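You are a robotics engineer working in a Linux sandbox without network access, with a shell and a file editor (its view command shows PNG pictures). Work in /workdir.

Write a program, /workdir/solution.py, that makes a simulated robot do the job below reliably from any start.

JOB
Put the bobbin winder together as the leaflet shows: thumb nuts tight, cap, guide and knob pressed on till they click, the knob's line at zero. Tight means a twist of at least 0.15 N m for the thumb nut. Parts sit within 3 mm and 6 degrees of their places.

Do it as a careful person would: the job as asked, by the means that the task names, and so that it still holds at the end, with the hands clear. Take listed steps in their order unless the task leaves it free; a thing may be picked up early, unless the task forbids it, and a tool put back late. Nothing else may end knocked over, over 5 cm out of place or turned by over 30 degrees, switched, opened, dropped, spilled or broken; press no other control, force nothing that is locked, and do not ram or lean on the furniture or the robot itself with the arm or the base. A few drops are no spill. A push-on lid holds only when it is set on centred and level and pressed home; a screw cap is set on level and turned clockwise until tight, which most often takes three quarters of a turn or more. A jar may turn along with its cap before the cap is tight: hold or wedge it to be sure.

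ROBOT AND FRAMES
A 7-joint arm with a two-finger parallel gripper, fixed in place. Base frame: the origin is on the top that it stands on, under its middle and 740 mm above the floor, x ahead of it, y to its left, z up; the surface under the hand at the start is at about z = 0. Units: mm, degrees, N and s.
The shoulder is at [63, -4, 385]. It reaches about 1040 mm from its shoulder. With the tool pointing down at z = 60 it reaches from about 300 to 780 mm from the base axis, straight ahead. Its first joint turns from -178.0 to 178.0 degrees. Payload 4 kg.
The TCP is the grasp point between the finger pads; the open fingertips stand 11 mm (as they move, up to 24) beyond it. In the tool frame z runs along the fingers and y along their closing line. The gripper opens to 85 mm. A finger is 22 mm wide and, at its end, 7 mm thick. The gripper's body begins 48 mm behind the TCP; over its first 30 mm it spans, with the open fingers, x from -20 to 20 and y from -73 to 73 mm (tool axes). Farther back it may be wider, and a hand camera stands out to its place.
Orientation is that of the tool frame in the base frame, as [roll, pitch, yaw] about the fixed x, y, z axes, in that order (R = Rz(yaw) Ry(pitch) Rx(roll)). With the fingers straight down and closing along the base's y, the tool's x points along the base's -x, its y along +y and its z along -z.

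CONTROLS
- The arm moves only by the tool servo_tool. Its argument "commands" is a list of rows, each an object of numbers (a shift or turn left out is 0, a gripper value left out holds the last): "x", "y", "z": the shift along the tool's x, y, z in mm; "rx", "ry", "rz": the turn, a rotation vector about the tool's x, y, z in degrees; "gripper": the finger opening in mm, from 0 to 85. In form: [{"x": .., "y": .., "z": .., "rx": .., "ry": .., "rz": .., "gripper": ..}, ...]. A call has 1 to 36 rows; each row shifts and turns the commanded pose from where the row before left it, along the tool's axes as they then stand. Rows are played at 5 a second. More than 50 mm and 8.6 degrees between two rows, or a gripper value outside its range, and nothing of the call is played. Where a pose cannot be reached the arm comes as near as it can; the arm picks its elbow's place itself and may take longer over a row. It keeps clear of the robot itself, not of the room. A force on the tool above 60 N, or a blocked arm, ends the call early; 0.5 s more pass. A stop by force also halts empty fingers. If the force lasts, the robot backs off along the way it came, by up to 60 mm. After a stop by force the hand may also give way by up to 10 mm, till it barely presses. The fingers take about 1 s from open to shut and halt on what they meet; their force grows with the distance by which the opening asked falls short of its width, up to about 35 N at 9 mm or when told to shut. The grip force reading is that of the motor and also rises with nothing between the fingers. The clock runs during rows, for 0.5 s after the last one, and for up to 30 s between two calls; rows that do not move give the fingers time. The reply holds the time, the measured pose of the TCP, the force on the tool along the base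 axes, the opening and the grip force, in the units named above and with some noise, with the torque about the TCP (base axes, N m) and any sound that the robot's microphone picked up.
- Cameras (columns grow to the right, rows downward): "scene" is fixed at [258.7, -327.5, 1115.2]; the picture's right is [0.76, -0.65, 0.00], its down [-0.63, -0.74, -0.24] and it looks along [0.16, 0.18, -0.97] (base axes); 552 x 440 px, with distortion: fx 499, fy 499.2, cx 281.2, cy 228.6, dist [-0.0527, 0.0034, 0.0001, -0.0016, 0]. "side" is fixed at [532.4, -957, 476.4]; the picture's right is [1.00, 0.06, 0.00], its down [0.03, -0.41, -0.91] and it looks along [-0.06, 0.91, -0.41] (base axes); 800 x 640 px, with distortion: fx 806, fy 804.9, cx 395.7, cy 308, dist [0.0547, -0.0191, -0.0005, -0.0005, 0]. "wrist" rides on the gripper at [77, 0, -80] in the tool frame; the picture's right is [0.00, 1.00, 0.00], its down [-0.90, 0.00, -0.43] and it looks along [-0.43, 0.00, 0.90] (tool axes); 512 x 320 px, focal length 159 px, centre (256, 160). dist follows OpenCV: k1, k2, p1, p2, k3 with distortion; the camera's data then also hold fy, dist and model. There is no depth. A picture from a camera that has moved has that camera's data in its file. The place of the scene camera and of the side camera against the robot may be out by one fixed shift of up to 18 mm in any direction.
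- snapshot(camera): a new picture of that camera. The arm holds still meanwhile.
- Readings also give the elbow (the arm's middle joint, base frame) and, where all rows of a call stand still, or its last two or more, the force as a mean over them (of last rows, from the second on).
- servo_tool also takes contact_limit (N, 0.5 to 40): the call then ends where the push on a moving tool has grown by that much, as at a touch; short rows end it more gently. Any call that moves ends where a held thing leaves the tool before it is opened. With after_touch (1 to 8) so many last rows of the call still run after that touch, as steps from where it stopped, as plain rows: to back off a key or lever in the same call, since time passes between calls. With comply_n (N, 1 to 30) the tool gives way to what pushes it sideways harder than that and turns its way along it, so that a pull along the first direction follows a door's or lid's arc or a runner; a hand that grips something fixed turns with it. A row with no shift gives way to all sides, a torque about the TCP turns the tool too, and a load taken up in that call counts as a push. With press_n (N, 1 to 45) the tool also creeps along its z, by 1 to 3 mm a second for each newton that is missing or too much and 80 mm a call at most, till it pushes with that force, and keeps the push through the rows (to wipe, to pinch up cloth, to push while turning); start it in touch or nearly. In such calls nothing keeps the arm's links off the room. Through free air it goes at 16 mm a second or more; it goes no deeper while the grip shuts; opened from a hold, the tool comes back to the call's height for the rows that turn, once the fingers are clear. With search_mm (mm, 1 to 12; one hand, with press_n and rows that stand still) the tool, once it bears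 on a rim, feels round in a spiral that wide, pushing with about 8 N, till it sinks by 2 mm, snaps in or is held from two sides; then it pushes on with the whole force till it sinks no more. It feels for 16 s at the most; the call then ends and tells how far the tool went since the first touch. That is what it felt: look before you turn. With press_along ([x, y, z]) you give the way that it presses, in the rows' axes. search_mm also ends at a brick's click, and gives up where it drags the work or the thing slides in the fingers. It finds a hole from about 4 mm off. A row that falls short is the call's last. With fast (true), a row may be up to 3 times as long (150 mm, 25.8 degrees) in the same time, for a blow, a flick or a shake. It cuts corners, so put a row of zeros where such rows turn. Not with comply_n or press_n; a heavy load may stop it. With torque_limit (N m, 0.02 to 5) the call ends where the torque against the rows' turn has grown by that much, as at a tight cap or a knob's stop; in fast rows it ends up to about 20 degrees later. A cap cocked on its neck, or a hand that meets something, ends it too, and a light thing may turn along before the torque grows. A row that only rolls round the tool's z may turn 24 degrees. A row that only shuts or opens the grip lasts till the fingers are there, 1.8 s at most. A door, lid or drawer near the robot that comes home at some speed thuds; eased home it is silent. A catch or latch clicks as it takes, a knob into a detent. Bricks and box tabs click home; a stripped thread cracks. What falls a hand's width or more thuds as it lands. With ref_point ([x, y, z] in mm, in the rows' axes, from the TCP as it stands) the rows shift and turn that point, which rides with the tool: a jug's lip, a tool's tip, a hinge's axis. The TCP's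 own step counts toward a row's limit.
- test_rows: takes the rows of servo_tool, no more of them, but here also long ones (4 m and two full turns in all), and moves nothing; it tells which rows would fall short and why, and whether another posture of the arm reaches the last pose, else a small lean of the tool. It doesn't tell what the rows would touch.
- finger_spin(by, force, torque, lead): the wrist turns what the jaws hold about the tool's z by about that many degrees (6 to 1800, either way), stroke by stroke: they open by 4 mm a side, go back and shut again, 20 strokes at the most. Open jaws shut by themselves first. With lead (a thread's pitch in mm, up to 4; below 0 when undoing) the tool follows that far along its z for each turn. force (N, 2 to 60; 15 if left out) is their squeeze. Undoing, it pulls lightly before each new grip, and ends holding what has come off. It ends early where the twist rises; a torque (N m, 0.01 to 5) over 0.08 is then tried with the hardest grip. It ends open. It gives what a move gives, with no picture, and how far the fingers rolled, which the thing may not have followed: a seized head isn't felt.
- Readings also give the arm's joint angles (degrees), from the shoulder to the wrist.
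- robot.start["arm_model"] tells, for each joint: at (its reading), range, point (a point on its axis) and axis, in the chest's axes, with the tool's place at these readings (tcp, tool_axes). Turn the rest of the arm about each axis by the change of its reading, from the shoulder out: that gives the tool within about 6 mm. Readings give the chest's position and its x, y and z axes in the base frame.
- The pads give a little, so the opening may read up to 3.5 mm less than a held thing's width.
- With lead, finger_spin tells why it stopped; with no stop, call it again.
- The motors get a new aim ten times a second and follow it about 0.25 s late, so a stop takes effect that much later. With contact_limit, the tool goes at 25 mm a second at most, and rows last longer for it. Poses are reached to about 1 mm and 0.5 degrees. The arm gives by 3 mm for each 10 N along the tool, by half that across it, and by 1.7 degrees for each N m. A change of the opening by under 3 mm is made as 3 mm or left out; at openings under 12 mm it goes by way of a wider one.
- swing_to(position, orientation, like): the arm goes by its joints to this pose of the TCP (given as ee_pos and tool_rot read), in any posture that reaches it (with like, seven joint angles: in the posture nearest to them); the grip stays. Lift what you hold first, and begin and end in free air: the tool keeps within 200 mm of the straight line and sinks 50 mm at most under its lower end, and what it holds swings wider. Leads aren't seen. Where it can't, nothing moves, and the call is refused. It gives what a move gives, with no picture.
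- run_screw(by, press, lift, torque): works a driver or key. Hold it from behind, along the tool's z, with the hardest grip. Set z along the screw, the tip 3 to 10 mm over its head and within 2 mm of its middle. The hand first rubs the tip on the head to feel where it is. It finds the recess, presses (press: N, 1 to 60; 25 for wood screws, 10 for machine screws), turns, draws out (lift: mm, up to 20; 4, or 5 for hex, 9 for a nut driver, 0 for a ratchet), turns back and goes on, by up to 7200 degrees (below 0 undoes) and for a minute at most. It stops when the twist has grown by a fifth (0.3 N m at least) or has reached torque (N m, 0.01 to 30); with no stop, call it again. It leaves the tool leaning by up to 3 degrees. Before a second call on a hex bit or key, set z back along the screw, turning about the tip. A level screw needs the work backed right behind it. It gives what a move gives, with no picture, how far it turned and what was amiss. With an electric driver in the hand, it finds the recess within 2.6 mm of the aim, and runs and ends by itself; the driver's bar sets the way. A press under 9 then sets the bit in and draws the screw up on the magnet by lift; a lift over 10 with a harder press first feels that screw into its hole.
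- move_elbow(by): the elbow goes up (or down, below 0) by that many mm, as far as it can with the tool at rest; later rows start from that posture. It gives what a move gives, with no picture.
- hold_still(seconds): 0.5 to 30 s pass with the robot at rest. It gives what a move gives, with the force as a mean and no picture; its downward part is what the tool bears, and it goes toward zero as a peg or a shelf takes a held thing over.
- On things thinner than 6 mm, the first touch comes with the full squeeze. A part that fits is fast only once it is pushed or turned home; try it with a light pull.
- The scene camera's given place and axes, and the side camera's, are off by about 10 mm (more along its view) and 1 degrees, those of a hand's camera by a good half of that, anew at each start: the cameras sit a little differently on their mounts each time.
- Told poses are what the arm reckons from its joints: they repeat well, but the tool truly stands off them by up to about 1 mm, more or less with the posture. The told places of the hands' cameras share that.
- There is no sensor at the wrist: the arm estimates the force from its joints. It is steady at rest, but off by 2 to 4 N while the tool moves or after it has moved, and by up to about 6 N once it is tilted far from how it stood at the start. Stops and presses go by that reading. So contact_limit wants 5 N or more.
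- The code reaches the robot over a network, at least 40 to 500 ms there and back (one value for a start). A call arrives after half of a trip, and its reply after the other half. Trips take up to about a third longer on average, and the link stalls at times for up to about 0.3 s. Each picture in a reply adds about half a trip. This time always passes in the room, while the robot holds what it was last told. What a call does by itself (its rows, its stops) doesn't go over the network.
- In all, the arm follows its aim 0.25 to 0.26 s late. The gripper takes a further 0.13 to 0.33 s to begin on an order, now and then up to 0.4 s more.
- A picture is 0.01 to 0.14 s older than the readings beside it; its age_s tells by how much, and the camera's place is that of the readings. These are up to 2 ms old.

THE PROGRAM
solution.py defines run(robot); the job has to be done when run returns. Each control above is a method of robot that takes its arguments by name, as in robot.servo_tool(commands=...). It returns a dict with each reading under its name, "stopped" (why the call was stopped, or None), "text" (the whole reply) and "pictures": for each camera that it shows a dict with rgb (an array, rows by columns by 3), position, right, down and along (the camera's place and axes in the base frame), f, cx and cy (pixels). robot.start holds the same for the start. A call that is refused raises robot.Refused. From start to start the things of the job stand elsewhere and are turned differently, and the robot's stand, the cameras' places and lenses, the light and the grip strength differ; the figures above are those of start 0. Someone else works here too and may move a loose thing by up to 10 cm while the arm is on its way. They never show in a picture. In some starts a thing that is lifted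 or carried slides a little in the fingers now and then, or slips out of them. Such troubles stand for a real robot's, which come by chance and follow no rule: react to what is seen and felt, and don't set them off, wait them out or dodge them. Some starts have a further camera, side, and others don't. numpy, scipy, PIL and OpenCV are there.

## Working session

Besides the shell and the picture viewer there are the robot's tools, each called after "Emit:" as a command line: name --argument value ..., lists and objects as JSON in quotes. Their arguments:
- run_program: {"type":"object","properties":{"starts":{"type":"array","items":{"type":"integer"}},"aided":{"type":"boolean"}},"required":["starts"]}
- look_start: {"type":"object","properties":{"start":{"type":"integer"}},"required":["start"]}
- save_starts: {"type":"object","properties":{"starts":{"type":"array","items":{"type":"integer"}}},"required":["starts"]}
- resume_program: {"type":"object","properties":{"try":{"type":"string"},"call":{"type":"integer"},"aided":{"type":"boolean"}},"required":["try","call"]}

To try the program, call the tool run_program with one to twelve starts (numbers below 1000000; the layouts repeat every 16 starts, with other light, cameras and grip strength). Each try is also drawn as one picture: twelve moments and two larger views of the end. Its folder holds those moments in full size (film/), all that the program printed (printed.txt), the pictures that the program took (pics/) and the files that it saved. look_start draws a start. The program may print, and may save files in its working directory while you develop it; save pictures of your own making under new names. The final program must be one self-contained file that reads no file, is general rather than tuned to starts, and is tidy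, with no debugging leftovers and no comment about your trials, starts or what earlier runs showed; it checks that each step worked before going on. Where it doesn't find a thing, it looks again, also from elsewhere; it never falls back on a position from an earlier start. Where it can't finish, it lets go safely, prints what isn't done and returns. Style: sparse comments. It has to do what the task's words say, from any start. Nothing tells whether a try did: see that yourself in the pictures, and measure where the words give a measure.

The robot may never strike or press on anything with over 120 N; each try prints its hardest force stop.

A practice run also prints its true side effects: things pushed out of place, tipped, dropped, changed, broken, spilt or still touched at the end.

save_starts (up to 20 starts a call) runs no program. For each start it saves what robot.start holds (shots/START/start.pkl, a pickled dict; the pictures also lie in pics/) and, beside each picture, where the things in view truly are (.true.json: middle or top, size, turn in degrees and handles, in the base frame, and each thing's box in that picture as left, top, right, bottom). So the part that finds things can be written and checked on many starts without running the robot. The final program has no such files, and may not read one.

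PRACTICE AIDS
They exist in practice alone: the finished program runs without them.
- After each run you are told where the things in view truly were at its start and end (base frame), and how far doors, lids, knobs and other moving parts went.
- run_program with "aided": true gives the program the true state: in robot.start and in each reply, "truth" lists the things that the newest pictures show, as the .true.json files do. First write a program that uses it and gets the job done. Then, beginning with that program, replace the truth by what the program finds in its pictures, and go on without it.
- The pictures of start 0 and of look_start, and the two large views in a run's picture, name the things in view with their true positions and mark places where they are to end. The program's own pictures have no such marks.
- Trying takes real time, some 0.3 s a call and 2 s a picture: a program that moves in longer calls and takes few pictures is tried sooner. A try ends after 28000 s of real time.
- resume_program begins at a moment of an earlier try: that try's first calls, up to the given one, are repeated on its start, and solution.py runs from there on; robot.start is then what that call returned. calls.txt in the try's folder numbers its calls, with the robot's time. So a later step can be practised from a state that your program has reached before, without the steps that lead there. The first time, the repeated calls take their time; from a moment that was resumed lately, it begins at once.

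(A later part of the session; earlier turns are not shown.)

```bash
cd /workdir; grep -v "track\|measure\|tick\|near " runs/052_start189/log.txt | cut -c1-220 | head -200
```

```text
   new lever 0.83 [ 229. -559.    5.] 0.0
   new bar 0.6 [ 431. -527.   13.] 0.0
   new nut 0.75 [ 329. -727.    9.] 0.0
   new collar 0.59 [ 322. -256.    5.] 0.0
   new cone 0.85 [457. 162.  45.] 0.0
   new holder 0.71 [267. 208.  21.] 0.0
   new bobbin 0.42 [477. 219.   5.] 0.0
   new knob 0.62 [148.  23.   8.] 0.0
   new cap 0.94 [ 125. -679.    6.] 0.0
   new pad 0.77 [ 249. -246.    4.] 0.0
   new bobbin 0.58 [ 144. -580.    6.] 0.0
   new spring 0.65 [  80. -317.    8.] 0.0
   new guide 0.68 [ 190. -755.    7.] 90.0
   new base 0.87 [562. -41.   5.] 0.0
   new bobbin 0.55 [ 403. -187.    5.] 0.0
   gone bobbin [477. 219.   5.]
base t 357.0 nothing [562. -41.   5.] lean 0.0 tilt -10.0 cost 0.4 
   review {'base': 0.85, 'bar': 0.2} [561.3 -40.    4.8]
   enter 0.0  -5.8 off [-0.2  0.5] F [-0.8, -1.7, 3.1]
   down 53.6 want 53.6 [ 0.5 -0.1 -0.4] 0.65
   on pin 0.83 [ 0.2 -0.4 -1.6] | 0.8 [ 0.1 -0.  -0.6] 19.0 True 
washer t 397.6 rack [377. -85.  25.] lean 0.0 tilt -10.0 cost 0.3 
   review {'washer': 0.73} [380.  -85.3  25.2]
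   enter 0.0  -5.9 off [-0.1 -0. ] F [0.2, 0.4, 2.8]
   down 67.3 want 68.7 [ 0.3 -0.3  3.3] 0.86
   on pin 0.71 [-0.3 -0.1  0.6] | 0.6 [0.  0.1 1.3] 28.0 True 
disc t 435.0 rack [377. -26.  25.] lean 0.0 tilt -10.0 cost 0.4 
   review {'disc': 0.81} [377.2 -25.2  25.4]
   enter 0.0  -6.6 off [-0.1 -0.3] F [2.0, 0.0, 0.7]
   down 70.8 want 71.6 [ 0.3 -0.4  3.8] 0.89
   on pin 0.79 [ 0.4 -0.2 -1.5] | 0.59 [ 0.1 -0.4 -1.1] 40.0 True 
disc t 477.1 rack [373.  95.  25.] lean 0.0 tilt -20.0 cost 0.5 
   review {'disc': 0.81} [372.3  94.6  25.4]
   TROUBLE 500.6 the part slipped out of the fingers
   new disc 0.74 [ 384. -282.    1.] 0.0
   settled 0.75 (array([ 384., -282.,    1.]), np.float64(0.0))  3
disc t 743.7 nothing [ 384. -282.    1.] lean 0.0 tilt 35.0 cost 0.5 
   review {'disc': 0.85, 'spring': 0.06, 'collar': 0.67, 'bobbin': 0.27, 'knob': 0.51} [ 383.9 -282.3    1. ]
   TROUBLE 768.2 the part slipped out of the fingers
   new disc 0.82 [ 387. -281.    1.] 0.0
   settled 0.77 (array([ 387., -281.,    1.]), np.float64(0.0))  3
disc t 1005.7 nothing [ 387. -281.    1.] lean 0.0 tilt 35.0 cost 0.6 
   review {'disc': 0.61, 'collar': 0.51, 'bobbin': 0.53, 'knob': 0.31} [ 387.1 -280.     1.3]
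   enter 0.0  -6.1 off [ 0.6 -0.2] F [-0.5, -2.0, 0.4]
   down 69.7 want 70.4 [ 0.2 -0.1 -0.3] 0.74
   on pin 0.36 [ 0.1 -0.1 -0.3] | 0.83 [ 0.5  0.3 -0.4] 18.0 True 
washer t 1059.3 rack [374.  35.  25.] lean 0.0 tilt -10.0 cost 0.4 
   review {'washer': 0.7} [375.6  34.9  25.3]
   enter 0.0  -5.9 off [ 0.4 -0.1] F [-0.1, 1.2, -0.2]
   down 77.6 want 77.7 [ 0.2 -0.6  4.6] 0.81
   on pin 0.71 [ 0.4 -0.1 -0.7] | 0.78 [ 0.6 -0.2 -0.6] 1.0 True 
spring t 1099.0 nothing [  80. -317.    8.] lean 0.0 tilt 10.0 cost 0.5 
   review {'spring': 0.77, 'collar': 0.4, 'bobbin': 0.07, 'knob': 0.33} [  79.8 -317.2    8.1]
   enter 0.0  -5.5 off [ 0.1 -0.4] F [0.2, -1.1, -0.8]
   down 76.0 want 76.4 [-0.3 -0.1 -0. ] 0.59
   on pin 0.52 [ 0.2 -0.1  0. ] | 0.65 [-0.2  0.4 11.7] 14.0 True 
nut t 1152.5 nothing [ 329. -727.    9.] lean 0.0 tilt 20.0 cost 0.2 
   review {'nut': 0.79, 'holder': 0.44} [ 329.  -727.7    8.9]
   enter 0.0  -5.7 off [-0.3  0.2] F [-0.2, 0.8, 0.6]
   on pin 0.65 [-0.1  0.1 -0.4] | 0.8 [-0.1  0.1  8.7] 6.0 False 
   on pin 0.29 [-0.  -0.1 -1.1] | 0.8 [ 0.3 -0.   5.5] 1.0 False 
nut t 1210.8 pin [ 190. -472.  107.] lean 1.0 tilt 0.0 cost 0.0 
   review {'nut': 0.7} [ 190.3 -472.3  106.9]
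   spun None [ 190.5 -472.1  122.7] ['fingers rolled: 900.0']
   spun None [ 190.5 -471.8  121.1] ['fingers rolled: 840.0']
   spun the twist at the wrist rose to the torque asked for [ 191.4 -471.3  120.5] ['fingers rolled: 450.0']
   on pin 0.77 [-0.2  0.  -0.2] | 0.79 [0.1 0.1 2.6] 10.0 True 
collar t 1408.2 nothing [ 322. -256.    5.] lean 0.0 tilt -10.0 cost 0.2 
   review {'spring': 0.17, 'collar': 0.87, 'knob': 0.47} [ 320.8 -254.5    4.6]
   enter 0.0 BLOCKED -3.0 off [-0.4  0.3] F [0.5, 0.1, 0.9]
   felt -30.9 off [-1.4  0.2] None ['chest position: [-0.1, -0.1, 384.6]', 'chest axes: [[1.0, 0.0, 0.0001], [0.0, 1.0, -0.0001], [-0.0001, 0.0001, 1.0]]']
   down 53.6 want 53.5 [-1.1  0.6 -0.4] 0.65
   on pin 0.84 [-0.4 -0.2 -0.5] | 0.83 [-0.5 -0.2  1.4] 19.0 True 
bobbin t 1461.3 nothing [ 144. -580.    6.] lean 0.0 tilt 0.0 cost 0.0 
   review {'collar': 0.32, 'bobbin': 0.88, 'guide': 0.17, 'knob': 0.21} [ 145.3 -580.4    5.7]
   enter 0.0  -6.0 off [0.6 0.1] F [1.8, -0.7, 1.2]
   down 64.9 want 64.8 [0.2 0.1 0.9] 0.72
   on pin 0.85 [ 0.1 -0.   0.6] | 0.79 [ 0.1 -0.4  2.4] 4.0 True 
cap t 1497.0 nothing [ 125. -679.    6.] lean 0.0 tilt 0.0 cost 0.0 
   review {'cap': 0.87} [ 124.4 -679.2    6.2]
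   enter 0.0  -6.5 off [0. 0.] F [0.2, -0.9, 1.9]
   press 20 True 74.6
   on pin 0.62 [0.2 0.2 0.3] | 0.72 [ 0.1 -0.1 -0.9] 6.0 True 
lever t 1535.5 nothing [ 229. -559.    5.] lean 0.0 tilt -10.0 cost 0.5 
   review {'lever': 0.82} [ 229.4 -559.     4.8]
   enter 0.0  -21.5 off [-0.6  0.2] F [0.9, -2.0, 0.5]
   down 63.4 want 64.2 [-0.5  0.1 -0.4] 0.63
   on pin 0.64 [-0.2 -0.6  1.3] | 0.7 [ 0.3 -0.4  1.6] 2.0 True 
   on pin 0.02 [ 0.6  0.2 -0.7] | 0.04 [-0.1 -1.   7. ] 18.0 False 
   on pin 0.03 [ 0.5  0.3 -0.8] | 0.04 [ 0.5 -0.8  7.7] 18.0 False 
   on pin 0.03 [ 0.3 -0.  -0.6] | 0.04 [ 0.2 -0.2  4.8] 18.0 False 
   on pin 0.02 [ 0.1  0.2 -0. ] | 0.04 [ 0.2 -1.1  7.4] 20.0 False 
   on pin 0.03 [-0.2  0.2 -1.6] | 0.03 [-0.2  0.4 -0.1] 14.0 False 
END it was not found
guide t 2768.1 nothing [ 190. -755.    7.] lean 90.0 tilt 20.0 cost 0.2 stage
   review {'spring': 0.21, 'collar': 0.22, 'bobbin': 0.14, 'guide': 0.71, 'knob': 0.26, 'pad': 0.17} [ 189.7 -754.3    7.1]
   settled 0.71 (array([ 151., -632.,    8.]), np.float64(90.0))  3
guide t 2828.7 nothing [ 151. -632.    8.] lean 90.0 tilt -45.0 cost 0.2 
   review {'guide': 0.62} [ 151.9 -630.7    7.4]
   enter 0.0  -5.3 off [0.1 0.2] F [1.8, 0.3, 1.1]
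   press 20 True 56.9
   on pin 0.67 [-0.1  0.2  0.4] | 0.67 [ 0.1 -0.   0.6] 2.0 True 
knob t 2880.0 nothing [148.  23.   8.] lean 0.0 tilt 40.0 cost 0.8 stage
   review {'spring': 0.12, 'collar': 0.39, 'bobbin': 0.34, 'guide': 0.1, 'knob': 0.6} [147.7  21.5   8. ]
knob t 2934.4 nothing [540.  30.   8.] lean 0.0 tilt 0.0 cost 0.0 
   review {'knob': 0.89} [539.9  29.6   8.2]
   enter 0.0  -5.8 off [0.3 0.1] F [-0.9, -3.3, 1.1]
   press 20 True 56.2
   on pin 0.92 [ 0.2 -0.2  0.7] | 0.91 [ 0.3 -0.2  0.9] 0.0 True 
   on pin 0.81 [-0.1 -0.2  0.1] | 0.83 [ 0.2 -0.3  0. ] 2.0 True 
pad t 2999.7 nothing [ 249. -246.    4.] lean 0.0 tilt -20.0 cost 0.4 
   review {'knob': 0.08, 'pad': 0.74} [ 248.4 -245.     3.9]
   enter 0.0  -6.0 off [-0.1 -0.4] F [1.3, -1.9, -1.0]
   on pin 0.73 [ 0.2 -0.3 -0.7] | 0.87 [-0.1 -0.4 -1.4] 8.0 False 
   on pin 0.77 [ 0.3 -0.4 -0.5] | 0.79 [ 0.4 -0.4 -0.5] 1.0 False 
holder t 3052.9 nothing [267. 208.  21.] lean 0.0 tilt -10.0 cost 1.5 
   review {'nut': 0.05, 'holder': 0.72} [266.1 207.4  20.5]
   enter 0.0  -6.2 off [0.4 0.4] F [2.0, -0.2, 0.7]
   down 62.1 want 63.2 [ 0.1 -0.2 -0.9] 0.59
   on pin 0.67 [ 0.1 -0.3 -0.2] | 0.86 [ 0.2 -1.4  4.8] 4.0 True 
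   on pin 0.76 [-0.3 -0.2 -1. ] | 0.78 [-0.9 -0.6 -1. ] 1.0 True 
cone t 3133.0 nothing [457. 162.  45.] lean 0.0 tilt 0.0 cost 0.1 
   review {'cone': 0.78} [456.6 162.7  44.9]
   enter 0.0  -6.6 off [-0.1  0.6] F [0.1, -2.6, -1.7]
   down 62.9 want 62.7 [-0.3  0.2 -0.1] 0.71
   on pin 0.84 [-0.6  0.2  0. ] | 0.86 [-0.6  0.3  0.6] 0.0 True 
mast t 3179.3 rack [372. 145.  88.] lean 0.0 tilt 0.0 cost 0.1 
   review {'mast': 0.24} [370.9 144.4  88.5]
   rack [0.77 0.76 0.44 0.31 0.36]
   enter 0.0  -6.2 off [0.2 0.2] F [1.5, -0.6, -0.3]
   down 54.0 want 54.6 [0.3 1.3 0. ] 0.59
   on pin 0.72 [ 0.6  0.3 -0.6] | 0.71 [ 0.9 -1.2 -0. ] 1.0 True 
bar t 3224.9 nothing [ 431. -527.   13.] lean 0.0 tilt 0.0 cost 0.0 
   review {'base': 0.44, 'bar': 0.73} [ 431.2 -525.8   12.6]
   enter 0.0  -6.2 off [0.  0.1] F [0.0, -1.6, -1.1]
   down 186.6 want 185.8 [ 0.9 -0.2  0.6] 0.56
   on pin 0.74 [ 0.1 -0.1 -1. ] | 0.74 [-0.1  0.  -1.5] 1.0 True 
```

```bash
cd /workdir; cat src/g_bench.py
```

```text
# ---------------------------------------------------------------- what is where

class Part:
    """A loose thing, with a score and a pose for each kind that it could be.

    It stands on 'nothing' but a flat top, on the 'rack', or on its 'pin'.
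    """

    def __init__(self, options, on='nothing'):
        self.options, self.on = options, on
        self.kind = max(options, key=lambda kind: options[kind][0])
        self.misses, self.stirred = 0, False

    @property
    def score(self):
        return self.options[self.kind][0]

    @property
    def pose(self):
        return self.options[self.kind][1]

    @property
    def centre(self):
        return apply(self.pose, self.kind.centre)

    @property
    def solid(self):
        return self.kind.shape, self.pose

    @property
    def flat(self):
        return self.on == 'nothing' and np.ptp(apply(self.pose, self.kind.body)[:, 2]) < 5

    def put(self, pose, on):
        pose = self.kind.flipped(pose) if self.kind.flips and pose[2, 2] < -0.7 else pose
        self.options, self.on = {self.kind: (0.8, pose)}, on


class Bench:
    """The bench and the things on it, as last seen.

    fast: the part for the next step has been felt to seat, to click or to come tight.
    retakes: how often it has been taken again on its pin.
    """

    def __init__(self):
        self.outline = self.housing = self.leaflet = self.rack = None
        self.parts, self.mounted, self.steps = [], [], list(STEPS)
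        self.surveyed, self.fast, self.retakes = False, False, 0

    def widen(self, views):
        known = [] if self.outline is None else [self.outline]
        self.outline = hull(np.vstack(known + [wood_seen(view) for view in views]))

    def find_fixtures(self, views):
        self.housing = find_housing(views, self.outline)
        if self.housing is not None:
            self.leaflet = find_leaflet(views, self.outline, self.housing)
            self.rack = None
            self.rack = find_rack(views, self.outline, self.fixtures())
        if any(pose is None for pose in (self.housing, self.leaflet, self.rack)):
            return False
        self.parts = self.rack_parts()
        return True

    def rack_parts(self):
        """The parts of a full rack."""
        places = [(name, [x, 0, 24]) for name in PEGS for x in PEGS[name]] + [('mast', [0, 0, RACK_TOP + 1])]
        return [Part({KINDS[name]: (0.8, self.rack @ frame(at))}, 'rack') for name, at in places]

    def refit_fixtures(self, views):
        self.leaflet = refit_leaflet(views, self.leaflet)
        near = sorted(views, key=lambda view: norm(view.eye - apply(self.rack, [115, 0, 0])))[:4]
        others = [(HOUSING, self.housing), (LEAFLET, self.leaflet)]
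        rack = best_shift(near, FULL_RACK, self.rack, level_grid(14, 2), others, half=1.2)[0]
        self.move_rack(refine(near, FULL_RACK, rack, (3, 3, 0, 0, 0, 2), others, (3, 2, 1.5, 1), step=2.5)[0])

    def move_rack(self, pose):
        for part in self.parts:
            if part.on == 'rack':
                part.put(pose @ inv(self.rack) @ part.pose, 'rack')
        self.rack = pose

    def track_rack(self, views):
        others = [(shape, pose) for shape, pose in self.things() if shape is not RACK]
        pose = track(views, RACK, self.rack, others, 0.35)
        if pose is not None:
            self.move_rack(shifted(pose, -pose[2, 3] * UP))

    def rack_has_followed(self, views, motion, held):
        """Whether the rack fits the views better as hanging on a part that was so moved than on the bench."""
        others = [(shape, pose) for shape, pose in self.things() if shape is not RACK] + held
        risen = motion @ self.rack
        poses = [self.rack, shifted(risen, -risen[2, 3] * UP)]
        poses += [risen @ frame(rotation=turn([0, sag, 0])) for sag in (0, 3, 6)]
        fits = [refine(views, RACK, pose, (2, 2, 1, 0.5, 0.5, 2), others, (3, 2, 1.5, 1), step=2)[1] for pose in poses]
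        print('   rack', np.round(fits, 2))  #DBG
        return max(fits[2:]) > max(*fits[:2], 0.4) + 0.1

    def track_housing(self, views, held=()):
        others = [(shape, pose) for shape, pose in self.things() if shape is not HOUSING]
        pose = track(views, HOUSING, shifted(self.housing, -self.housing[2, 3] * UP), others + list(held), 0.55)
        if pose is None:
            raise Trouble('the housing is not where it was')
        self.housing = pose

    def fixtures(self):
        things = [(STAND, np.eye(4)), (HOUSING, self.housing), (LEAFLET, self.leaflet), (RACK, self.rack)]
        return ([(shape, pose) for shape, pose in things if pose is not None]
                + [(kind.shape, self.housing @ pose) for kind, pose in self.mounted])

    def things(self, without=None):
        return self.fixtures() + [part.solid for part in self.parts if part is not without and part.on != 'hand']

    def free_spots(self, foot, near, without):
        """Clear places on the bench within easy reach, best first."""
        spots = level_grid(640, 30) + foot
        spots = spots[(norm(spots - foot, axis=1) > 300) & (inside(self.outline, spots) > 90)]
        taken = np.vstack([apply(pose, shape.skin()[::5])[:, :2] for shape, pose in self.things(without)])
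        clear = cKDTree(taken).query(spots[:, :2])[0]
        merit = np.minimum(clear, 130) - 0.05 * norm(spots - near, axis=1)
        merit -= 0.15 * abs(norm(spots - foot, axis=1) - 470)
        chosen = []
        for index in np.argsort(-merit):
            if clear[index] > 45 and all(norm(spots[index] - spot) > 70 for spot in chosen):
                chosen.append(spots[index])
        return chosen

    def open_side(self, part, foot):
        """The level shift that gives a part the most room and keeps it on the top that bears it."""
        body, ground = apply(part.pose, part.kind.shape.corners), self.outline
        taken = np.vstack([apply(pose, shape.skin()) for shape, pose in self.things(part)])
        tree = cKDTree(taken[taken[:, 2] > body[:, 2].min() + 3, :2])
        if body[:, 2].min() > RACK_TOP / 2:
            shape, pose = (HOUSING, self.housing) if body[:, 2].min() > DECK - 10 else (RACK, self.rack)
            ground = hull(apply(pose, shape.corners)[:, :2])

        def merit(shift):
            room = min(tree.query((body + shift)[:, :2])[0].min(), inside(self.outline, body + shift).min(), 60)
            over = max(10 - inside(ground, part.centre + shift), 0)
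            return room - 0.15 * abs(norm(part.centre + shift - foot) - 470) - 10 * over

        shifts = np.vstack([circle(length, 0) for length in (15, 25, 40)])
        return max(shifts, key=lambda shift: sum(merit(share * shift) for share in (0.3, 0.6, 1)))

    def scan(self, views):
        """Brings the loose parts up to date with these views."""
        for part in [part for part in self.parts if part.on == 'nothing']:
            core = apply(part.pose, part.kind.core)
            seen = [view for view in views if view.shows(core, self.things(part), 6, 0).all()]
            view = min(seen, key=lambda view: norm(view.eye - part.centre), default=None)
            if view and view.grain(part.centre) < 2.5 and view.share(view.wood, core) > 0.6:
                print('   gone', part.kind.name, part.centre.round())  #DBG
                self.parts.remove(part)
        wanted = [step.kind for step in self.steps]
        placed = [part.kind for part in self.parts if part.on != 'nothing']
        kinds = [kind for kind in KINDS.values() if wanted.count(kind) > placed.count(kind)]
        for view in views:
            sure = [part for part in self.parts
                    if part.on != 'nothing' or part.score > 0.55 or part.kind.name == 'cone']
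            known = self.fixtures() + [part.solid for part in sure]
            for colour, pixel, area in blobs(view, known, self.outline):
                options = identify(view, views, kinds, colour, pixel, area, known)
                if options:
                    self.admit(Part(options))

    def admit(self, part):
        """Adds a part, or pools it with those already known at its place."""

        def is_same(other):
            colours, widths = {other.kind.colour, part.kind.colour}, (other.kind.width, part.kind.width)
            alike = len(colours) == 1 or colours <= set(PLAIN)
            if alike and other.on == 'nothing' and overlap(other.solid, part.solid):
                return True
            return norm(other.centre - part.centre) < (0.4 * sum(widths) + 4 if alike else 0.5 * max(widths) + 2)

        rivals = list(filter(is_same, self.parts))
        options = {}
        for kind, (score, pose) in itertools.chain(*(one.options.items() for one in [*rivals, part])):
            if score > options.get(kind, (0,))[0]:
                options[kind] = score, pose
        best = Part(options)
        if best.score > 0.3 and all(other.on == 'nothing' for other in rivals):
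            kept = rivals[0] if rivals else part
            if not rivals: print('   new', best.kind.name, round(best.score, 2), best.centre.round(), lean_of(best.pose).round())  #DBG
            kept.options, kept.kind = options, best.kind
            kept.stirred |= self.surveyed and not rivals
            self.parts = [other for other in self.parts if other not in rivals] + [kept]

    def review(self, part, views):
        """Judges a part anew from closer views. If it is not seen, it is first doubted and then forgotten."""
        if part.on == 'rack':
            self.track_rack(views)
        # The rack tells the turn of what it holds better than their own outlines do.
        others, (reach, swing) = self.things(part), {'nothing': (6, 8), 'pin': (3, 8), 'rack': (3, 0)}[part.on]
        options = {kind: refit(views, kind, pose, others, reach, (2, 2, 0.5, 0, 0, swing))
                   for kind, (_, pose) in part.options.items()}
        print('   review', {k.name: round(float(v[0]), 2) for k, v in options.items()}, apply(options[part.kind][1], part.kind.centre).round(1))  #DBG
        # The mast mirrors what is round it; only the fingers can tell that it has left the rack.
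        if part.on == 'rack' and part.kind.name == 'mast' and part.misses < 2:
            options[part.kind] = 0.8, options[part.kind][1]
        if max(score for score, _ in options.values()) >= 0.3:
            part.options, part.stirred = options, False
        elif part.stirred:
            self.parts.remove(part)
        else:
            part.stirred = True

    def settle(self, part, views, least=0.3):
        """Finds out how a part rests that has been dropped or moved."""
        kind, others = part.kind, self.things(part)
        floor = apply(part.pose, kind.shape.corners)[:, 2].min()
        spot = np.r_[part.centre[:2], min((0.0, RACK_TOP, DECK, BLOCK), key=lambda level: abs(level - floor))]
        score, pose = seek(views, kind, spot, 16, others)
        if score < 0.55:
            leaning = seek_leaning(views, kind, spot, 22, others)
            score, pose = leaning if leaning[0] > max(score + 0.12, 0.4) else (score, pose)
        print('   settled', round(score, 2), pose is not None and (apply(pose, kind.centre).round(), lean_of(pose).round()), pose is not None and truth_of(JOB[0], kind, pose), len(views))  #DBG
        part.options[kind], part.stirred = (score, part.pose if pose is None else pose), False
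        if score < least:
            del part.options[kind]
            if max([score for score, _ in part.options.values()] + [0]) < 0.4:
                self.parts.remove(part)
            else:
                part.kind = Part(part.options).kind

    def missing(self):
        return {step.kind for step, part in zip(self.steps, self.share_out()) if part is None}

    def on_pin(self, part, views):
        """The score and the pose of the next step's part, if it stands anywhere on its pin."""
        step, others = self.steps[0], self.things(part)
        kind, seat = step.kind, self.housing @ step.seat
        start, slack = seat @ frame(yaw=heading((inv(seat) @ part.pose)[:, 0])), (0.5, 0.5, 1.5, 0, 0, 4)
        heights = np.array_split(np.arange(0, step.entry - step.height + 2, 0.5)[:, None] * UP, 2)
        home = judge(views, kind, start, others, slack)
        leans = level_grid(45, 9) if kind.height < 0.4 * kind.width else level_grid(15, 7)
        cocked = [start @ frame(rotation=turn(lean)) for lean in leans]
        high = max((best_of([best_shift(views, kind.shape, pose, shifts, others) for pose in cocked], 2, views, kind,
                            others, (0.7, 0.7, 1.5, 4, 4, 4)) for shifts in heights), key=lambda fit: fit[0])
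        print('   on pin', round(home[0], 2), (inv(seat) @ home[1])[:3, 3].round(1), '|', round(high[0], 2), (inv(seat) @ high[1])[:3, 3].round(1), lean_of(high[1]).round(), self.fast, truth_of(JOB[0], kind, home[1]))  #DBG
        score, pose = high if high[0] > home[0] + 0.15 else home
        # A fit that reaches below the seat is that of the part's twin underneath.
        twin = self.mounted and self.mounted[-1][0] is kind and apply(inv(seat) @ pose, kind.body)[:, 2].min() < -2.5
        return 0.0 if twin and not self.fast else score, pose

    def is_home(self, pose):
        """Whether the next step is done if its part sits so."""
        step = self.steps[0]
        off, period = inv(self.housing @ step.seat) @ pose, step.kind.period or 1
        askew = abs((heading(off[:, 0]) + period / 2) % period - period / 2)
        print('   tick', off[:3, 3].round(1), round(askew, 1))  #DBG
        in_line = askew < (6 if step.kind.square else min(2.2 + 0.6 * self.retakes, 5))
        return in_line and (self.fast or step.fit == 'loose') and off[2, 3] < (4 if self.fast else 2.6)

    def inspect(self, part, views, glance=False):
        """Finds how a part sits on its pin. A glance counts only if it bears out what was felt."""
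        score, pose = self.on_pin(part, views)
        part.stirred = glance and (part.kind.lined or not (self.fast and score > 0.45 and self.is_home(pose)))
        if score > (0.2 if self.fast else 0.4):
            part.put(pose, 'pin')
        elif not part.stirred:
            self.parts.remove(part)

    def share_out(self):
        """The part for each of the steps still to do, or None where there is none."""
        wanted = [step.kind for step in self.steps]
        scores = np.array([[part.options.get(kind, (0,))[0] for part in self.parts] + [0] for kind in wanted])
        merits = np.where(scores > np.maximum(0.6 * scores.max(0), 0.29), scores - 0.2, 0) ** 2
        shares = [None] * len(wanted)
        for row, column in zip(*linear_sum_assignment(merits, maximize=True)):
            if merits[row, column]:
                shares[row] = self.parts[column]
                shares[row].kind = wanted[row]
        return shares

    def candidates(self):
        """The parts that suit the next step; one that is on its pin rules the others out."""
        parts = [part for part in self.share_out() if part and part.kind is self.steps[0].kind]
        return [part for part in parts if part.on == 'pin'] or sorted(parts, key=lambda part: part.misses)

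    def tick_off(self):
        """Counts the next step as done if its part was last seen home on its pin."""
        part = next((part for part in self.parts if part.on == 'pin'), None)
        if part is None or part.stirred or not self.is_home(part.pose):
            return False
        seat = self.steps.pop(0).seat
        self.parts.remove(part)
        self.mounted.append((part.kind, seat @ frame(yaw=heading((inv(self.housing @ seat) @ part.pose)[:, 0]))))
        self.fast, self.retakes = False, 0
        return True
```

```bash
cd /workdir; cat src/h_scout.py; cat src/e_finding.py
```

```text
# ---------------------------------------------------------------- looking round

class Scout:
    """Moves the camera about to fill in the bench."""

    def __init__(self, hand, bench):
        self.hand, self.bench = hand, bench
        self.home = hand.footprint()
        self.rounds, self.dead_ends, self.mirages = 0, [], collections.deque(maxlen=6)

    def space(self, without=None, floor=0.0):
        bench = self.bench
        things = bench.things(without)
        # A part that is lost may have fallen on to its pin.
        if bench.surveyed and not bench.candidates():
            things.append((bench.steps[0].kind.shape, bench.housing @ bench.steps[0].seat))
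        return Space(self.hand.arm, things, hull(np.vstack([bench.outline, self.home])), floor)

    def visit(self, pose, joints, space):
        """A view from this pose, or None if there is no free way to it."""
        points = self.hand.arm.forward(joints[None])[1][0]
        if min(space.room(pose, self.hand.gap), space.arm_room(pose, points)) < 12:
            return None
        try:
            self.hand.travel(pose, joints, space, berths=(28, 14))
        except NoWay:
            return None
        return self.hand.look()

    def stations(self, height, spacing):
        """Reachable poses that turn the camera to the ground; they differ from round to round."""
        poses, phase = [], 0.37 * self.rounds % 1
        self.rounds += 1
        for radius in np.arange(130 + phase * spacing, 850, spacing):
            for bearing in np.arange(phase, 2 * np.pi * radius / spacing) * np.degrees(spacing / radius):
                position = self.hand.arm.foot + turn([0, 0, bearing]) @ [radius, 0, height]
                poses += [frame(position, pointing_down(bearing + yaw, tilt))
                          for yaw, tilt in ((0, 28), (0, 45), (80, 22), (-80, 22), (0, -10))]
        joints, costs = self.hand.arm.postures(poses)
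        return [(pose, q) for pose, q, cost in zip(poses, joints, costs) if cost < 3]

    def sweep(self, floor, margin, least):
        """Yields views from above the floor, till the bench and a margin round it have been seen."""
        cells = level_grid(1500, 40) + self.hand.arm.foot
        unseen, stations = np.ones(len(cells), bool), self.stations(floor + 45, 0.3 * floor + 70)
        for _ in range(20):
            space, fixtures = self.space(floor=floor), self.bench.fixtures()
            wanted = np.nonzero(unseen & (inside(self.bench.outline, cells) > -margin))[0]

            def covered(view, screens):
                near = wanted[norm((cells[wanted] - view.eye)[:, :2], axis=1) < 1.2 * view.eye[2]]
                return near[view.shows(cells[near], screens, 12)]

            def worth(station, screens):
                count = len(covered(self.hand.view.moved(station[0]), screens))
                return count / (1 + abs(station[1] - self.hand.joints).max() / 200) * (count >= least)

            ranked = sorted((s for s in stations if space.room(s[0], self.hand.gap) > 12), key=lambda s: -worth(s, ()))
            scored = [(worth(station, fixtures), station) for station in ranked[:40]]
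            views = (self.visit(*station, space) for score, station in sorted(scored, key=lambda s: -s[0]) if score)
            view = next(filter(None, views), None)
            if view is None:
                return
            unseen[covered(view, fixtures)] = False
            yield view

    def views_of(self, point, distance, floor, count, tilts=(5, 22, 42), slant=0.0):
        """Views of a point from well spread sides and tilts; slant favours those that look most from the side."""
        poses, fixtures = [], self.bench.fixtures()
        for yaw, tilt in itertools.product(range(0, 360, 20), tilts):
            pose = frame(rotation=pointing_down(yaw, tilt))
            pose = shifted(pose, point - apply(self.hand.view.moved(pose).pose, [0, -0.1 * distance, distance]))
            if self.hand.view.moved(pose).shows(point[None], fixtures, shrink=4)[0]:
                poses.append(pose)
        postures = self.hand.arm.postures(poses) if poses else ([], [])
        options = [(pose, q) for pose, q, cost in zip(poses, *postures) if cost < 4]
        space, views = self.space(floor=floor), []

        def novelty(option):
            turns = [norm(turn_of(inv(view.tool) @ option[0])) for view in views]
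            return min(turns + [62]) - 0.12 * abs(option[1] - self.hand.joints).max() - slant * option[0][2, 0]

        while options and len(views) < count:
            options.sort(key=novelty)
            views += filter(None, [self.visit(*options.pop(), space)])
        if not views and max(tilts) < 45:
            return self.views_of(point, distance + 70, floor, count, (45, 60, 75), slant)
        return views or [self.hand.look()]

    def close_views(self, part, count):
        """Views that tell how high a part is and which way up."""
        return self.views_of(part.centre, 150 + part.kind.shape.radius, 15, count, (-28, -12, 5, 22, 38), 45)

    def survey(self):
        """Finds the fixtures from on high, then the camera's place on the hand, then the loose parts."""
        hand, bench = self.hand, self.bench
        views = [hand.view]
        bench.widen(views)
        hand.glide(shifted(hand.tool, max(0, 350 - hand.tool[2, 3]) * UP))
        for _ in range(3):
            for view in self.sweep(300, 120, 25):
                views.append(view)
                bench.widen([view])
            if bench.find_fixtures(views):
                break
        else:
            raise Trouble('the housing, the leaflet or the rack was not found')
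        for distance in (210, 260, 310):
            close = self.views_of(apply(bench.housing, DECK * UP), distance, 120, 7)
            found = calibrate(close, bench.housing, hand.mount)
            if found:
                break
        else:
            raise Trouble('the housing could not be measured')
        hand.mount, bench.housing = found
        for view in views:
            view.pose = view.told @ hand.mount
        bench.outline = None
        bench.widen(views + close)
        bench.refit_fixtures(views + close)
        low = list(self.sweep(110, -10, 4))
        bench.refit_fixtures(low + close)
        bench.scan(low + close)

    def search(self, near=None):
        """Looks for the parts that are missing, first where one was lost."""
        bench = self.bench
        looks = [self.search_bench, self.search_housing, self.search_rack]
        if near is not None:
            tops = (self.search_housing, HOUSING, bench.housing), (self.search_rack, RACK, bench.rack)
            first = [look for look, shape, pose in tops if inside(hull(apply(pose, shape.corners)[:, :2]), near) > -80]
            looks.sort(key=lambda look: look not in first)
            looks.insert(0, lambda: bench.scan(self.views_of(near, 265, 105, 2)))
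        for look in looks:
            if bench.missing():
                look()

    def search_bench(self):
        for view in itertools.chain(self.sweep(110, 0, 4), self.sweep(180, 0, 4)):
            self.bench.scan([view])
            if not self.bench.missing():
                return

    def comb(self, views, spots):
        """Seeks the missing parts on a fixture's top, where they do not stand out by their colour."""
        bench = self.bench
        for kind in bench.missing():
            fits = sorted((seek(views, kind, spot, 25, bench.things()) for spot in spots), key=lambda fit: -fit[0])
            hints = (Part({kind: fit}) for fit in fits if fit[0] > 0.28)
            fresh = (part for part in hints if all(norm(part.centre - place) > 10 for place in self.mirages))
            for part in itertools.islice(fresh, 2):
                print('   hint', kind.name, round(part.score, 2), part.centre.round())  #DBG
                self.mirages.append(part.centre)
                bench.parts.append(part)
                bench.settle(part, self.close_views(part, 3), 0.45)
                if part in bench.parts:
                    self.mirages.clear()
                    break

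    def search_housing(self):
        bench, step = self.bench, self.bench.steps[0]
        views = self.views_of(apply(bench.housing, DECK * UP), 230, 130, 4)
        bench.track_housing(views)
        bench.scan(views)
        if step.kind in bench.missing():
            part = Part({step.kind: (0, bench.housing @ step.seat)}, 'pin')
            part.options[step.kind] = bench.on_pin(part, self.close_views(part, 2))
            bench.parts += [part] * bool(part.score > 0.45)
        spots = [(x, y, DECK) for x in np.linspace(-108, 108, 7) for y in (-52, -17, 17, 52)] + [(100, 22, BLOCK)]
        self.comb(views, apply(bench.housing, spots))

    def search_rack(self):
        bench = self.bench
        views = self.views_of(apply(bench.rack, [115, 0, RACK_TOP]), 250, 105, 3)
        bench.scan(views)
        for part in bench.rack_parts():
            if part.kind in bench.missing() and all(norm(part.centre - other.centre) > 15 for other in bench.parts):
                part.stirred, part.misses = True, 2
                bench.parts.append(part)
                bench.review(part, views)
        self.comb(views, apply(bench.rack, [(x, y, RACK_TOP) for x in np.linspace(20, 236, 7) for y in (-15, 15)]))
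# ---------------------------------------------------------------- finding things

def wood_tint(tint):
    """The commonest tint that could be the bench's."""
    edges = [np.arange(0.1, 0.42, 0.01), np.arange(-0.58, -0.22, 0.01)]
    counts = np.histogram2d(tint[..., 0].ravel(), tint[..., 1].ravel(), edges)[0]
    counts = cv2.GaussianBlur(counts, (0, 0), 1.5, borderType=cv2.BORDER_CONSTANT)
    peaks = np.argwhere((counts == cv2.dilate(counts, np.ones((7, 7)))) & (counts > 0.25 * counts.max()))
    tints = peaks * 0.01 + [0.105, -0.575]
    return tints[np.argmin(tints[:, 1] - 0.5 * tints[:, 0])]


def wood_seen(view):
    """Points on the rim of the bench top as far as this view shows it."""
    mask = cv2.erode((view.wood & ~view.covered).astype(np.uint8), np.ones((3, 3)))
    rims = [c[:, 0] for c in cv2.findContours(mask, cv2.RETR_EXTERNAL, cv2.CHAIN_APPROX_NONE)[0]
            if cv2.contourArea(c) > 1500]
    points = view.on_level(np.vstack(rims + [np.zeros((0, 2))]), 0)
    return points[norm(points - view.eye, axis=1) < 3 * view.eye[2], :2]


def hull(points):
    return cv2.convexHull(np.asarray(points, np.float32))[:, 0].astype(float)


def sides_of(polygon):
    """Outward normals and offsets of a convex polygon."""
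    run = np.roll(polygon, -1, 0) - polygon
    normals = run[:, ::-1] * [1, -1] / norm(run, axis=1)[:, None]
    return normals, (normals * polygon).sum(1)


def inside(polygon, points):
    """How deep the points lie inside a convex polygon."""
    normals, offsets = sides_of(polygon)
    return (offsets - points[..., :2] @ normals.T).min(-1)


class Plan:
    """What the views say about a level grid over the bench."""

    def __init__(self, views, bench, cell):
        self.views, self.cell, self.corner = views, cell, bench.min(0) - 60
        xs, ys = (np.arange(a, b + 60, cell) for a, b in zip(self.corner, bench.max(0)))
        self.points = np.stack([*np.meshgrid(xs, ys), np.zeros((len(ys), len(xs)))], -1)

    def share(self, test, z):
        """In what share of the views each cell at this height passes the test."""
        hits = seen = 0
        for view in self.views:
            layers = (np.dstack([test(view), np.ones_like(view.wood)]) & ~view.covered[..., None]).astype(np.float32)
            values = sample(layers, view.project(self.points + z * UP), cv2.BORDER_CONSTANT)
            hits, seen = hits + values[..., 0], seen + values[..., 1]
        return hits / (seen + 0.05)

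    def match(self, layers, span, yaws, count=1):
        """The best poses for a pattern; layers are maps with the zones of the pattern that they should fill."""
        ticks = np.arange(-(span // self.cell), span // self.cell + 1) * self.cell
        x, y = np.meshgrid(ticks, ticks)
        found = []
        for yaw in yaws:
            c, s = np.cos(np.radians(yaw)), np.sin(np.radians(yaw))
            score = 1
            for values, zone in layers:
                kernel = zone(c * x + s * y, c * y - s * x).astype(np.float32)
                score = score * cv2.filter2D(values.astype(np.float32), -1, kernel / kernel.sum(),
                                             borderType=cv2.BORDER_CONSTANT)
            best = np.unravel_index(score.argmax(), score.shape)
            found.append((score[best], frame(self.points[best], yaw=yaw)))
        return sorted(found, key=lambda entry: -entry[0])[:count]


def is_pale(view):
    return (norm(view.tint - [-0.14, 0.22], axis=-1) < 0.17) & (view.light > 45) & ~view.wood


def find_housing(views, bench):
    plan = Plan(views, bench, 5)
    bare = np.minimum(plan.share(lambda view: view.wood, 30) * 2, 1)
    body = plan.share(lambda view: is_pale(view) | view.coloured('green'), 45)

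    def beyond(x, y):
        return np.maximum(abs(x) - 130, abs(y) - 70)

    score, pose = plan.match([(body, lambda x, y: beyond(x, y) < 0),
                              (bare, lambda x, y: abs(beyond(x, y) - 15) < 12)], 190, range(0, 180, 3))[0]
    green = cv2.GaussianBlur(plan.share(lambda view: view.coloured('green'), 65), (0, 0), 3)

    def greenness(option):
        spots = apply(option, [[*SOCKET, 0], [100, 26, 0]])[:, :2]
        return sample(green, (spots - plan.corner) / plan.cell).sum()

    return max((pose, pose @ frame(yaw=180)), key=greenness) if score > 0.3 else None


def find_leaflet(views, bench, housing):
    plan = Plan(views, bench, 8)
    bare = np.minimum(plan.share(lambda view: view.wood, 0) * 2, 1)
    bare[norm((plan.points - housing[:3, 3])[..., :2], axis=-1) < 110] = 1
    low, high = (plan.share(is_pale, z) for z in (30, 170))
    foot = (1 - bare) * (inside(bench, plan.points) > 60)
    score, pose = plan.match([(foot, lambda x, y: (abs(x) < 205) & (abs(y - 14) < 14)),
                              (bare, lambda x, y: ((abs(x) < 245) & (abs(y + 14) < 14))
                               | ((abs(abs(x) - 232) < 14) & (abs(y) < 30))),
                              (low, lambda x, y: (abs(x) < 205) & (abs(y - 30 * LEAFLET_SLOPE) < 8)),
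                              (high, lambda x, y: (abs(x) < 205) & (abs(y - 170 * LEAFLET_SLOPE) < 8))],
                             260, range(0, 360, 3))[0]
    return refit_leaflet(views, pose) if score > 0.1 else None


def refit_leaflet(views, pose):
    views = [view.cutout() for view in views]
    pose = best_shift(views, LEAFLET, pose, level_grid(30, 4), step=6, half=2)[0]
    return refine(views, LEAFLET, pose, (8, 8, 0, 0, 0, 3), reaches=(6, 4, 3, 2), step=5)[0]


def calibrate(views, housing, mount):
    """Where the camera truly sits on the hand, from views of the housing taken with different turns."""
    for reach in (24, 4):
        shifts = np.vstack([level_grid(reach, reach / 7) + z * UP for z in np.linspace(-0.6, 0.6, 5) * reach])
        sightings = []
        for view in views:
            half = max(reach / 6 / view.grain(housing[:3, 3]), 0.9)
            pose = best_shift([view], HOUSING, housing, shifts, half=half)[0]
            pose, quality = refine([view], HOUSING, pose, (5, 5, 8, 0.6, 0.6, 2), reaches=(4, 3, 2, 1.5, 1, 1))
            if quality > 0.4 and Outline(view, HOUSING, pose).share > 0.55:
                sightings.append((view.told, inv(view.pose) @ pose, view.grain(pose[:3, 3])))
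        if len(sightings) < 3:
            return None

        def misses(values):
            camera, pose, deck = nudged(np.eye(4), values[:6]), nudged(housing, values[6:]), frame(DECK * UP)
            offs = [inv(pose @ deck) @ told @ camera @ seen @ deck for told, seen, _ in sightings]
            return np.concatenate([np.r_[off[:3, 3] / [0.25, 0.25, 0.4], turn_of(off) / [0.15, 0.15, 0.1]] / grain
                                   for off, (_, _, grain) in zip(offs, sightings)]
                                  + [values[:6] / [10, 10, 10, 0.7, 0.7, 0.7], [pose[2, 3] / 0.4], pose[2, :2] / 0.002])

        values = least_squares(misses, np.r_[mount[:3, 3], turn_of(mount), np.zeros(6)], loss='soft_l1').x
        mount, housing = nudged(np.eye(4), values[:6]), nudged(housing, values[6:])
        for view in views:
            view.pose = view.told @ mount
    return mount, frame(housing[:3, 3], yaw=heading(housing[:, 0]))


def find_rack(views, bench, others):
    plan = Plan(views, bench, 4)

    def over(name):
        return lambda x, y: np.hypot(abs(x + 140 - np.mean(PEGS[name])) - 60, y) < 11

    board = plan.share(lambda view: view.tint[..., 0] > 0.06, 12)
    score, pose = plan.match([(plan.share(lambda view: view.coloured('red'), 26), over('washer')),
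                              (plan.share(lambda view: view.coloured('grey'), 26), over('disc')),
                              (board, lambda x, y: (abs(x + 25) < 135) & (abs(abs(y) - 23) < 7))],
                             165, range(0, 360, 3))[0]
    if score < 0.02:
        return None
    pose = pose @ frame([-140, 0, 0])
    return refine(views, FULL_RACK, pose, (4, 4, 0, 0, 0, 2), others, (2.5, 2, 1.5, 1), step=2.5)[0]


def grown(mask, pixels):
    return cv2.dilate(mask, cv2.getStructuringElement(cv2.MORPH_ELLIPSE, (2 * pixels + 1,) * 2)) > 0


def blobs(view, known, bench):
    """Colours, middles and sizes of the patches on the bench that no known thing explains."""
    free = ~grown(view.mask(known), 2) & ~view.covered
    for colour in ('purple', 'red', 'green', 'blue', 'yellow', 'plain'):
        mask = (view.coloured(colour) & free).astype(np.uint8)
        mask = cv2.morphologyEx(mask, cv2.MORPH_CLOSE, np.ones((2, 2)))
        mask = cv2.morphologyEx(mask, cv2.MORPH_OPEN, np.ones((3, 3)))
        free &= ~grown(mask, 2)
        _, _, stats, middles = cv2.connectedComponentsWithStats(mask)
        for (*corner, width, height, area), middle in zip(stats[1:], middles[1:]):
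            point = view.on_level(middle, 8)
            area = area * view.grain(point) ** 2 * (view.pose[:3, 2] @ (point - view.eye)) / norm(point - view.eye)
            whole = min(corner) > 0 and (np.add(corner, [width, height]) < view.size).all()
            if whole and inside(bench, point) > 8 and norm(point - view.eye) < 2.2 * view.eye[2] and 60 < area < 7000:
                yield colour, middle, area


def best_views(views, points, others, count=3):
    """The closest views that show most of the points."""
    chosen = []
    for view in sorted(views, key=lambda view: norm(points[0] - view.eye)):
        if len(chosen) == count or chosen and norm(points[0] - view.eye) > 1.5 * norm(points[0] - chosen[0].eye):
            break
        if view.shows(points, others, shrink=0).mean() > 0.7:
            chosen.append(view)
    return chosen


def colour_match(view, kind, pose):
    """From 0 to 1: whether the part's colour fills its outline and ends there."""
    family, core = view.coloured('plain' if kind.colour in PLAIN else kind.colour), apply(pose, kind.core)
    if core[:, 2].min() > DECK - 8:
        return min(1.0, 0.15 + view.share(family | view.coloured('glare'), core) / 0.6)
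    body = view.mask([(kind.shape, pose)])
    rim = grown(body, 3) & ~grown(body, 1) & ~view.covered
    fill = view.share(view.coloured(kind.colour) | view.coloured('glare'), core)
    if kind.colour == 'black':
        # Sheen turns black to grey.
        fill = max(fill, 0.35 * view.share(family, core))
    alike = abs(np.log((view.light + 10) / (np.median(sample(view.light, view.project(core))) + 10))) < 0.35
    spill = (family & alike)[rim].mean() if rim.any() else 1.0
    return min(1.0, 0.15 + fill / 0.6) * (1 - spill) ** 2


def hole_match(view, kind, pose):
    """For a part with a blind hole: 1 unless a dark middle shows at the wrong end, or none at the right one."""
    eye = apply(inv(pose), view.eye)
    end = np.clip(eye[2], 0, kind.height)
    if not kind.blind or abs(eye[2] - end) < 0.35 * norm(eye) or view.grain(pose[:3, 3]) > 1.5:
        return 1.0
    middle, rim = (sample(view.light, view.project(apply(pose, circle(radius, end))))
                   for radius in (1, 0.35 * kind.width))
    return 1.0 if (middle.min() < 0.55 * np.median(rim)) == (end == 0) else 0.6


def line_turn(view, top):
    """How the bright line on the knob's top is turned against that face's frame, and its contrast."""
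    ahead, across = np.meshgrid(np.arange(2.5, 10.1, 0.5), np.arange(-5, 5.1, 0.25))

    def strip(yaw, side=0.0):
        """The brightness along a radius, and how each row stands out from those 2.5 mm to its sides."""
        points = apply(top @ frame(yaw=yaw), np.dstack([ahead, across + side, 0 * ahead]))
        values = sample(view.light, view.project(points))
        ridge = np.percentile(values[10:-10] - np.maximum(values[:-20], values[20:]), 25, axis=1)
        return values, ridge / (values[10:-10].mean(1) + 10)

    yaw = max(range(0, 360, 3), key=lambda yaw: strip(yaw)[1].max())
    side = across[10 + strip(yaw)[1].argmax(), 0]
    for _ in range(4):
        values = strip(yaw, side)[0][11:-11]
        bright = np.maximum(values - 0.5 * values[5:-5].max(0) - 0.5 * np.percentile(values, 10), 0) + 1e-6
        slope, offset = siegelslopes((bright * across[11:-11]).sum(0) / bright.sum(0), ahead[0])
        yaw, side = yaw + np.degrees(np.arctan(slope)), side + offset
    return yaw, strip(yaw, side)[1][10]


def by_its_line(views, pose, others):
    """The knob's pose, turned to where its line points if the views show that."""
    top, total = pose @ frame(17.8 * UP), 0
    for view in views:
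        eye = apply(inv(top), view.eye)
        if eye[2] > 0.33 * norm(eye):
            yaw, contrast = line_turn(view, top)
            line = apply(top @ frame(yaw=yaw), np.outer([2, 5, 8, 11], [1, 0, 0]))
            if contrast > 0.15 and view.shows(line, others).all():
                total += np.exp(1j * np.radians(yaw)) * (eye[2] / norm(eye) / view.grain(top[:3, 3])) ** 2
    return pose @ frame(yaw=np.angle(total, deg=True))


def judge(views, kind, pose, others, slack=(2, 2, 0.5, 0, 0, 8)):
    """Fits a resting part to the views; returns a score from 0 to 1 and the pose."""
    round_and_upright = not kind.period and abs(pose[2, 2]) > 0.99
    slack = (*slack[:5], 0 if round_and_upright else slack[5])
    pose, quality = refine(views, kind.shape, pose, slack, others, (2, 1.5, 1, 1), pivot=kind.centre)
    if kind.lined and quality > 0.5:
        pose = by_its_line(views, pose, others)
    # Colour cannot tell which way round a part lies; its hole has to.
    ways = [pose, kind.flipped(pose)] if kind.blind and abs(pose[2, 2]) < 0.5 else [pose]
    colours = [max(colour_match(view, kind, way) for way in ways) * hole_match(view, kind, pose) for view in views]
    return quality * np.mean(colours), pose


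def refit(views, kind, pose, others, reach, slack):
    """The better of two fits: from this pose, and from the likeliest one within reach of it."""
    starts = pose, best_shift(views, kind.shape, pose, level_grid(reach, 1), others)[0]
    return max((judge(views, kind, start, others, slack) for start in starts), key=lambda fit: fit[0])


def guesses_near(views, kind, stance, spot, reach, others=()):
    """For each turn of a part that rests so near the spot, its likeliest pose and a rough score."""
    period = (180 if kind.flips and kind.period < 360 else 360) if stance == 'lying' else kind.period
    shifts = level_grid(reach, max(0.9 * views[0].grain(spot), 1.2))
    poses = [kind.resting(turn([0, 0, yaw]) @ kind.stances[stance], spot)
             for yaw in np.arange(0, max(period, 1), 8 if kind.shape.radius > 50 else 15)]
    return [best_shift(views, kind.shape, pose, shifts, others) for pose in poses]


def best_of(guesses, count, views, kind, others, *slack):
    likeliest = sorted(guesses, key=lambda guess: -guess[1])[:count]
    fits = [judge(views, kind, pose, others, *slack) for pose, _ in likeliest]
    return max(fits, key=lambda fit: fit[0], default=(0.0, None))


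def identify(view, views, kinds, colour, pixel, area, others):
    """The kinds that a patch could be, each with its best score and pose."""
    views = best_views(views, view.on_level(pixel, 10) + np.vstack([level_grid(10, 10), 15 * UP]), others) or [view]
    options = {}
    for kind in kinds:
        if kind.colour != colour and not (colour == 'plain' and kind.colour in PLAIN):
            continue
        for stance, rotation in kind.stances.items():
            spot = view.on_level(pixel, apply(kind.resting(rotation), kind.centre)[2]) * [1, 1, 0]
            if fits_patch(view, kind, kind.resting(rotation, spot), area):
                guesses = guesses_near(views[:2], kind, stance, spot, 7)
                score, pose = best_of(guesses, 3 if stance == kind.usual else 1, views, kind, others)
                score *= 1 if stance == kind.usual else 0.85
                if score > options.get(kind, (0.1,))[0]:
                    options[kind] = score, pose
    return options


def seek(views, kind, spot, reach, others):
    """The best score and pose for a part that rests in any stance near the spot, clear of other things."""
    fits = []
    for stance in kind.stances:
        guesses = sorted(guesses_near(views, kind, stance, spot, reach, others), key=lambda guess: -guess[1])
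        free = (guess for guess in guesses if not any(overlap((kind.shape, guess[0]), other) for other in others))
        fits.append(best_of(itertools.islice(free, 3), 3, views, kind, others))
    return max(fits, key=lambda fit: fit[0])


def seek_leaning(views, kind, spot, reach, others):
    """The best score and pose for a part that rests against something."""
    step, shifts = 7 if kind.shape.radius > 50 else 15, level_grid(reach, 2)
    poses = [kind.resting(turn([0, 0, yaw]) @ turn([lean, 0, 0]), spot)
             for lean in range(step, 90 if kind.flips else 180, step) for yaw in range(0, 360, step)]
    guesses = [best_shift(views, kind.shape, pose, shifts, others, 4, 1.3) for pose in poses]
    fit = best_of(guesses, 8, views, kind, others, (2, 2, 3, 6, 6, 6))
    print('   leaning', round(float(fit[0]), 2), int(lean_of(fit[1])))  #DBG
    return fit


def overlap(one, other):
    """Whether either of two placed shapes reaches into the other."""
    middles = [apply(pose, shape.middle) for shape, pose in (one, other)]
    if norm(middles[0] - middles[1]) > one[0].radius + other[0].radius:
        return False
    for (shape, pose), (guest, place) in ((one, other), (other, one)):
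        points = apply(inv(pose) @ place, guest.skin())
        points = points[norm(points - shape.middle, axis=1) < shape.radius]
        if any((points @ piece.normals.T < piece.offsets - 1.2).all(1).any() for piece in shape.pieces):
            return True
    return False


def fits_patch(view, kind, pose, area):
    """Whether the part, so placed, is about the size and the shade of the patch."""
    core = apply(pose, kind.core)
    ray = core.mean(0) - view.eye
    size = cv2.contourArea(cv2.convexHull(view.project(core).astype(np.float32))) / 0.75 ** 2
    size *= view.grain(core.mean(0)) ** 2 * (view.pose[:3, 2] @ ray) / norm(ray)
    return 0.25 < area / size < (9 if kind.name == 'bobbin' else 3)
```

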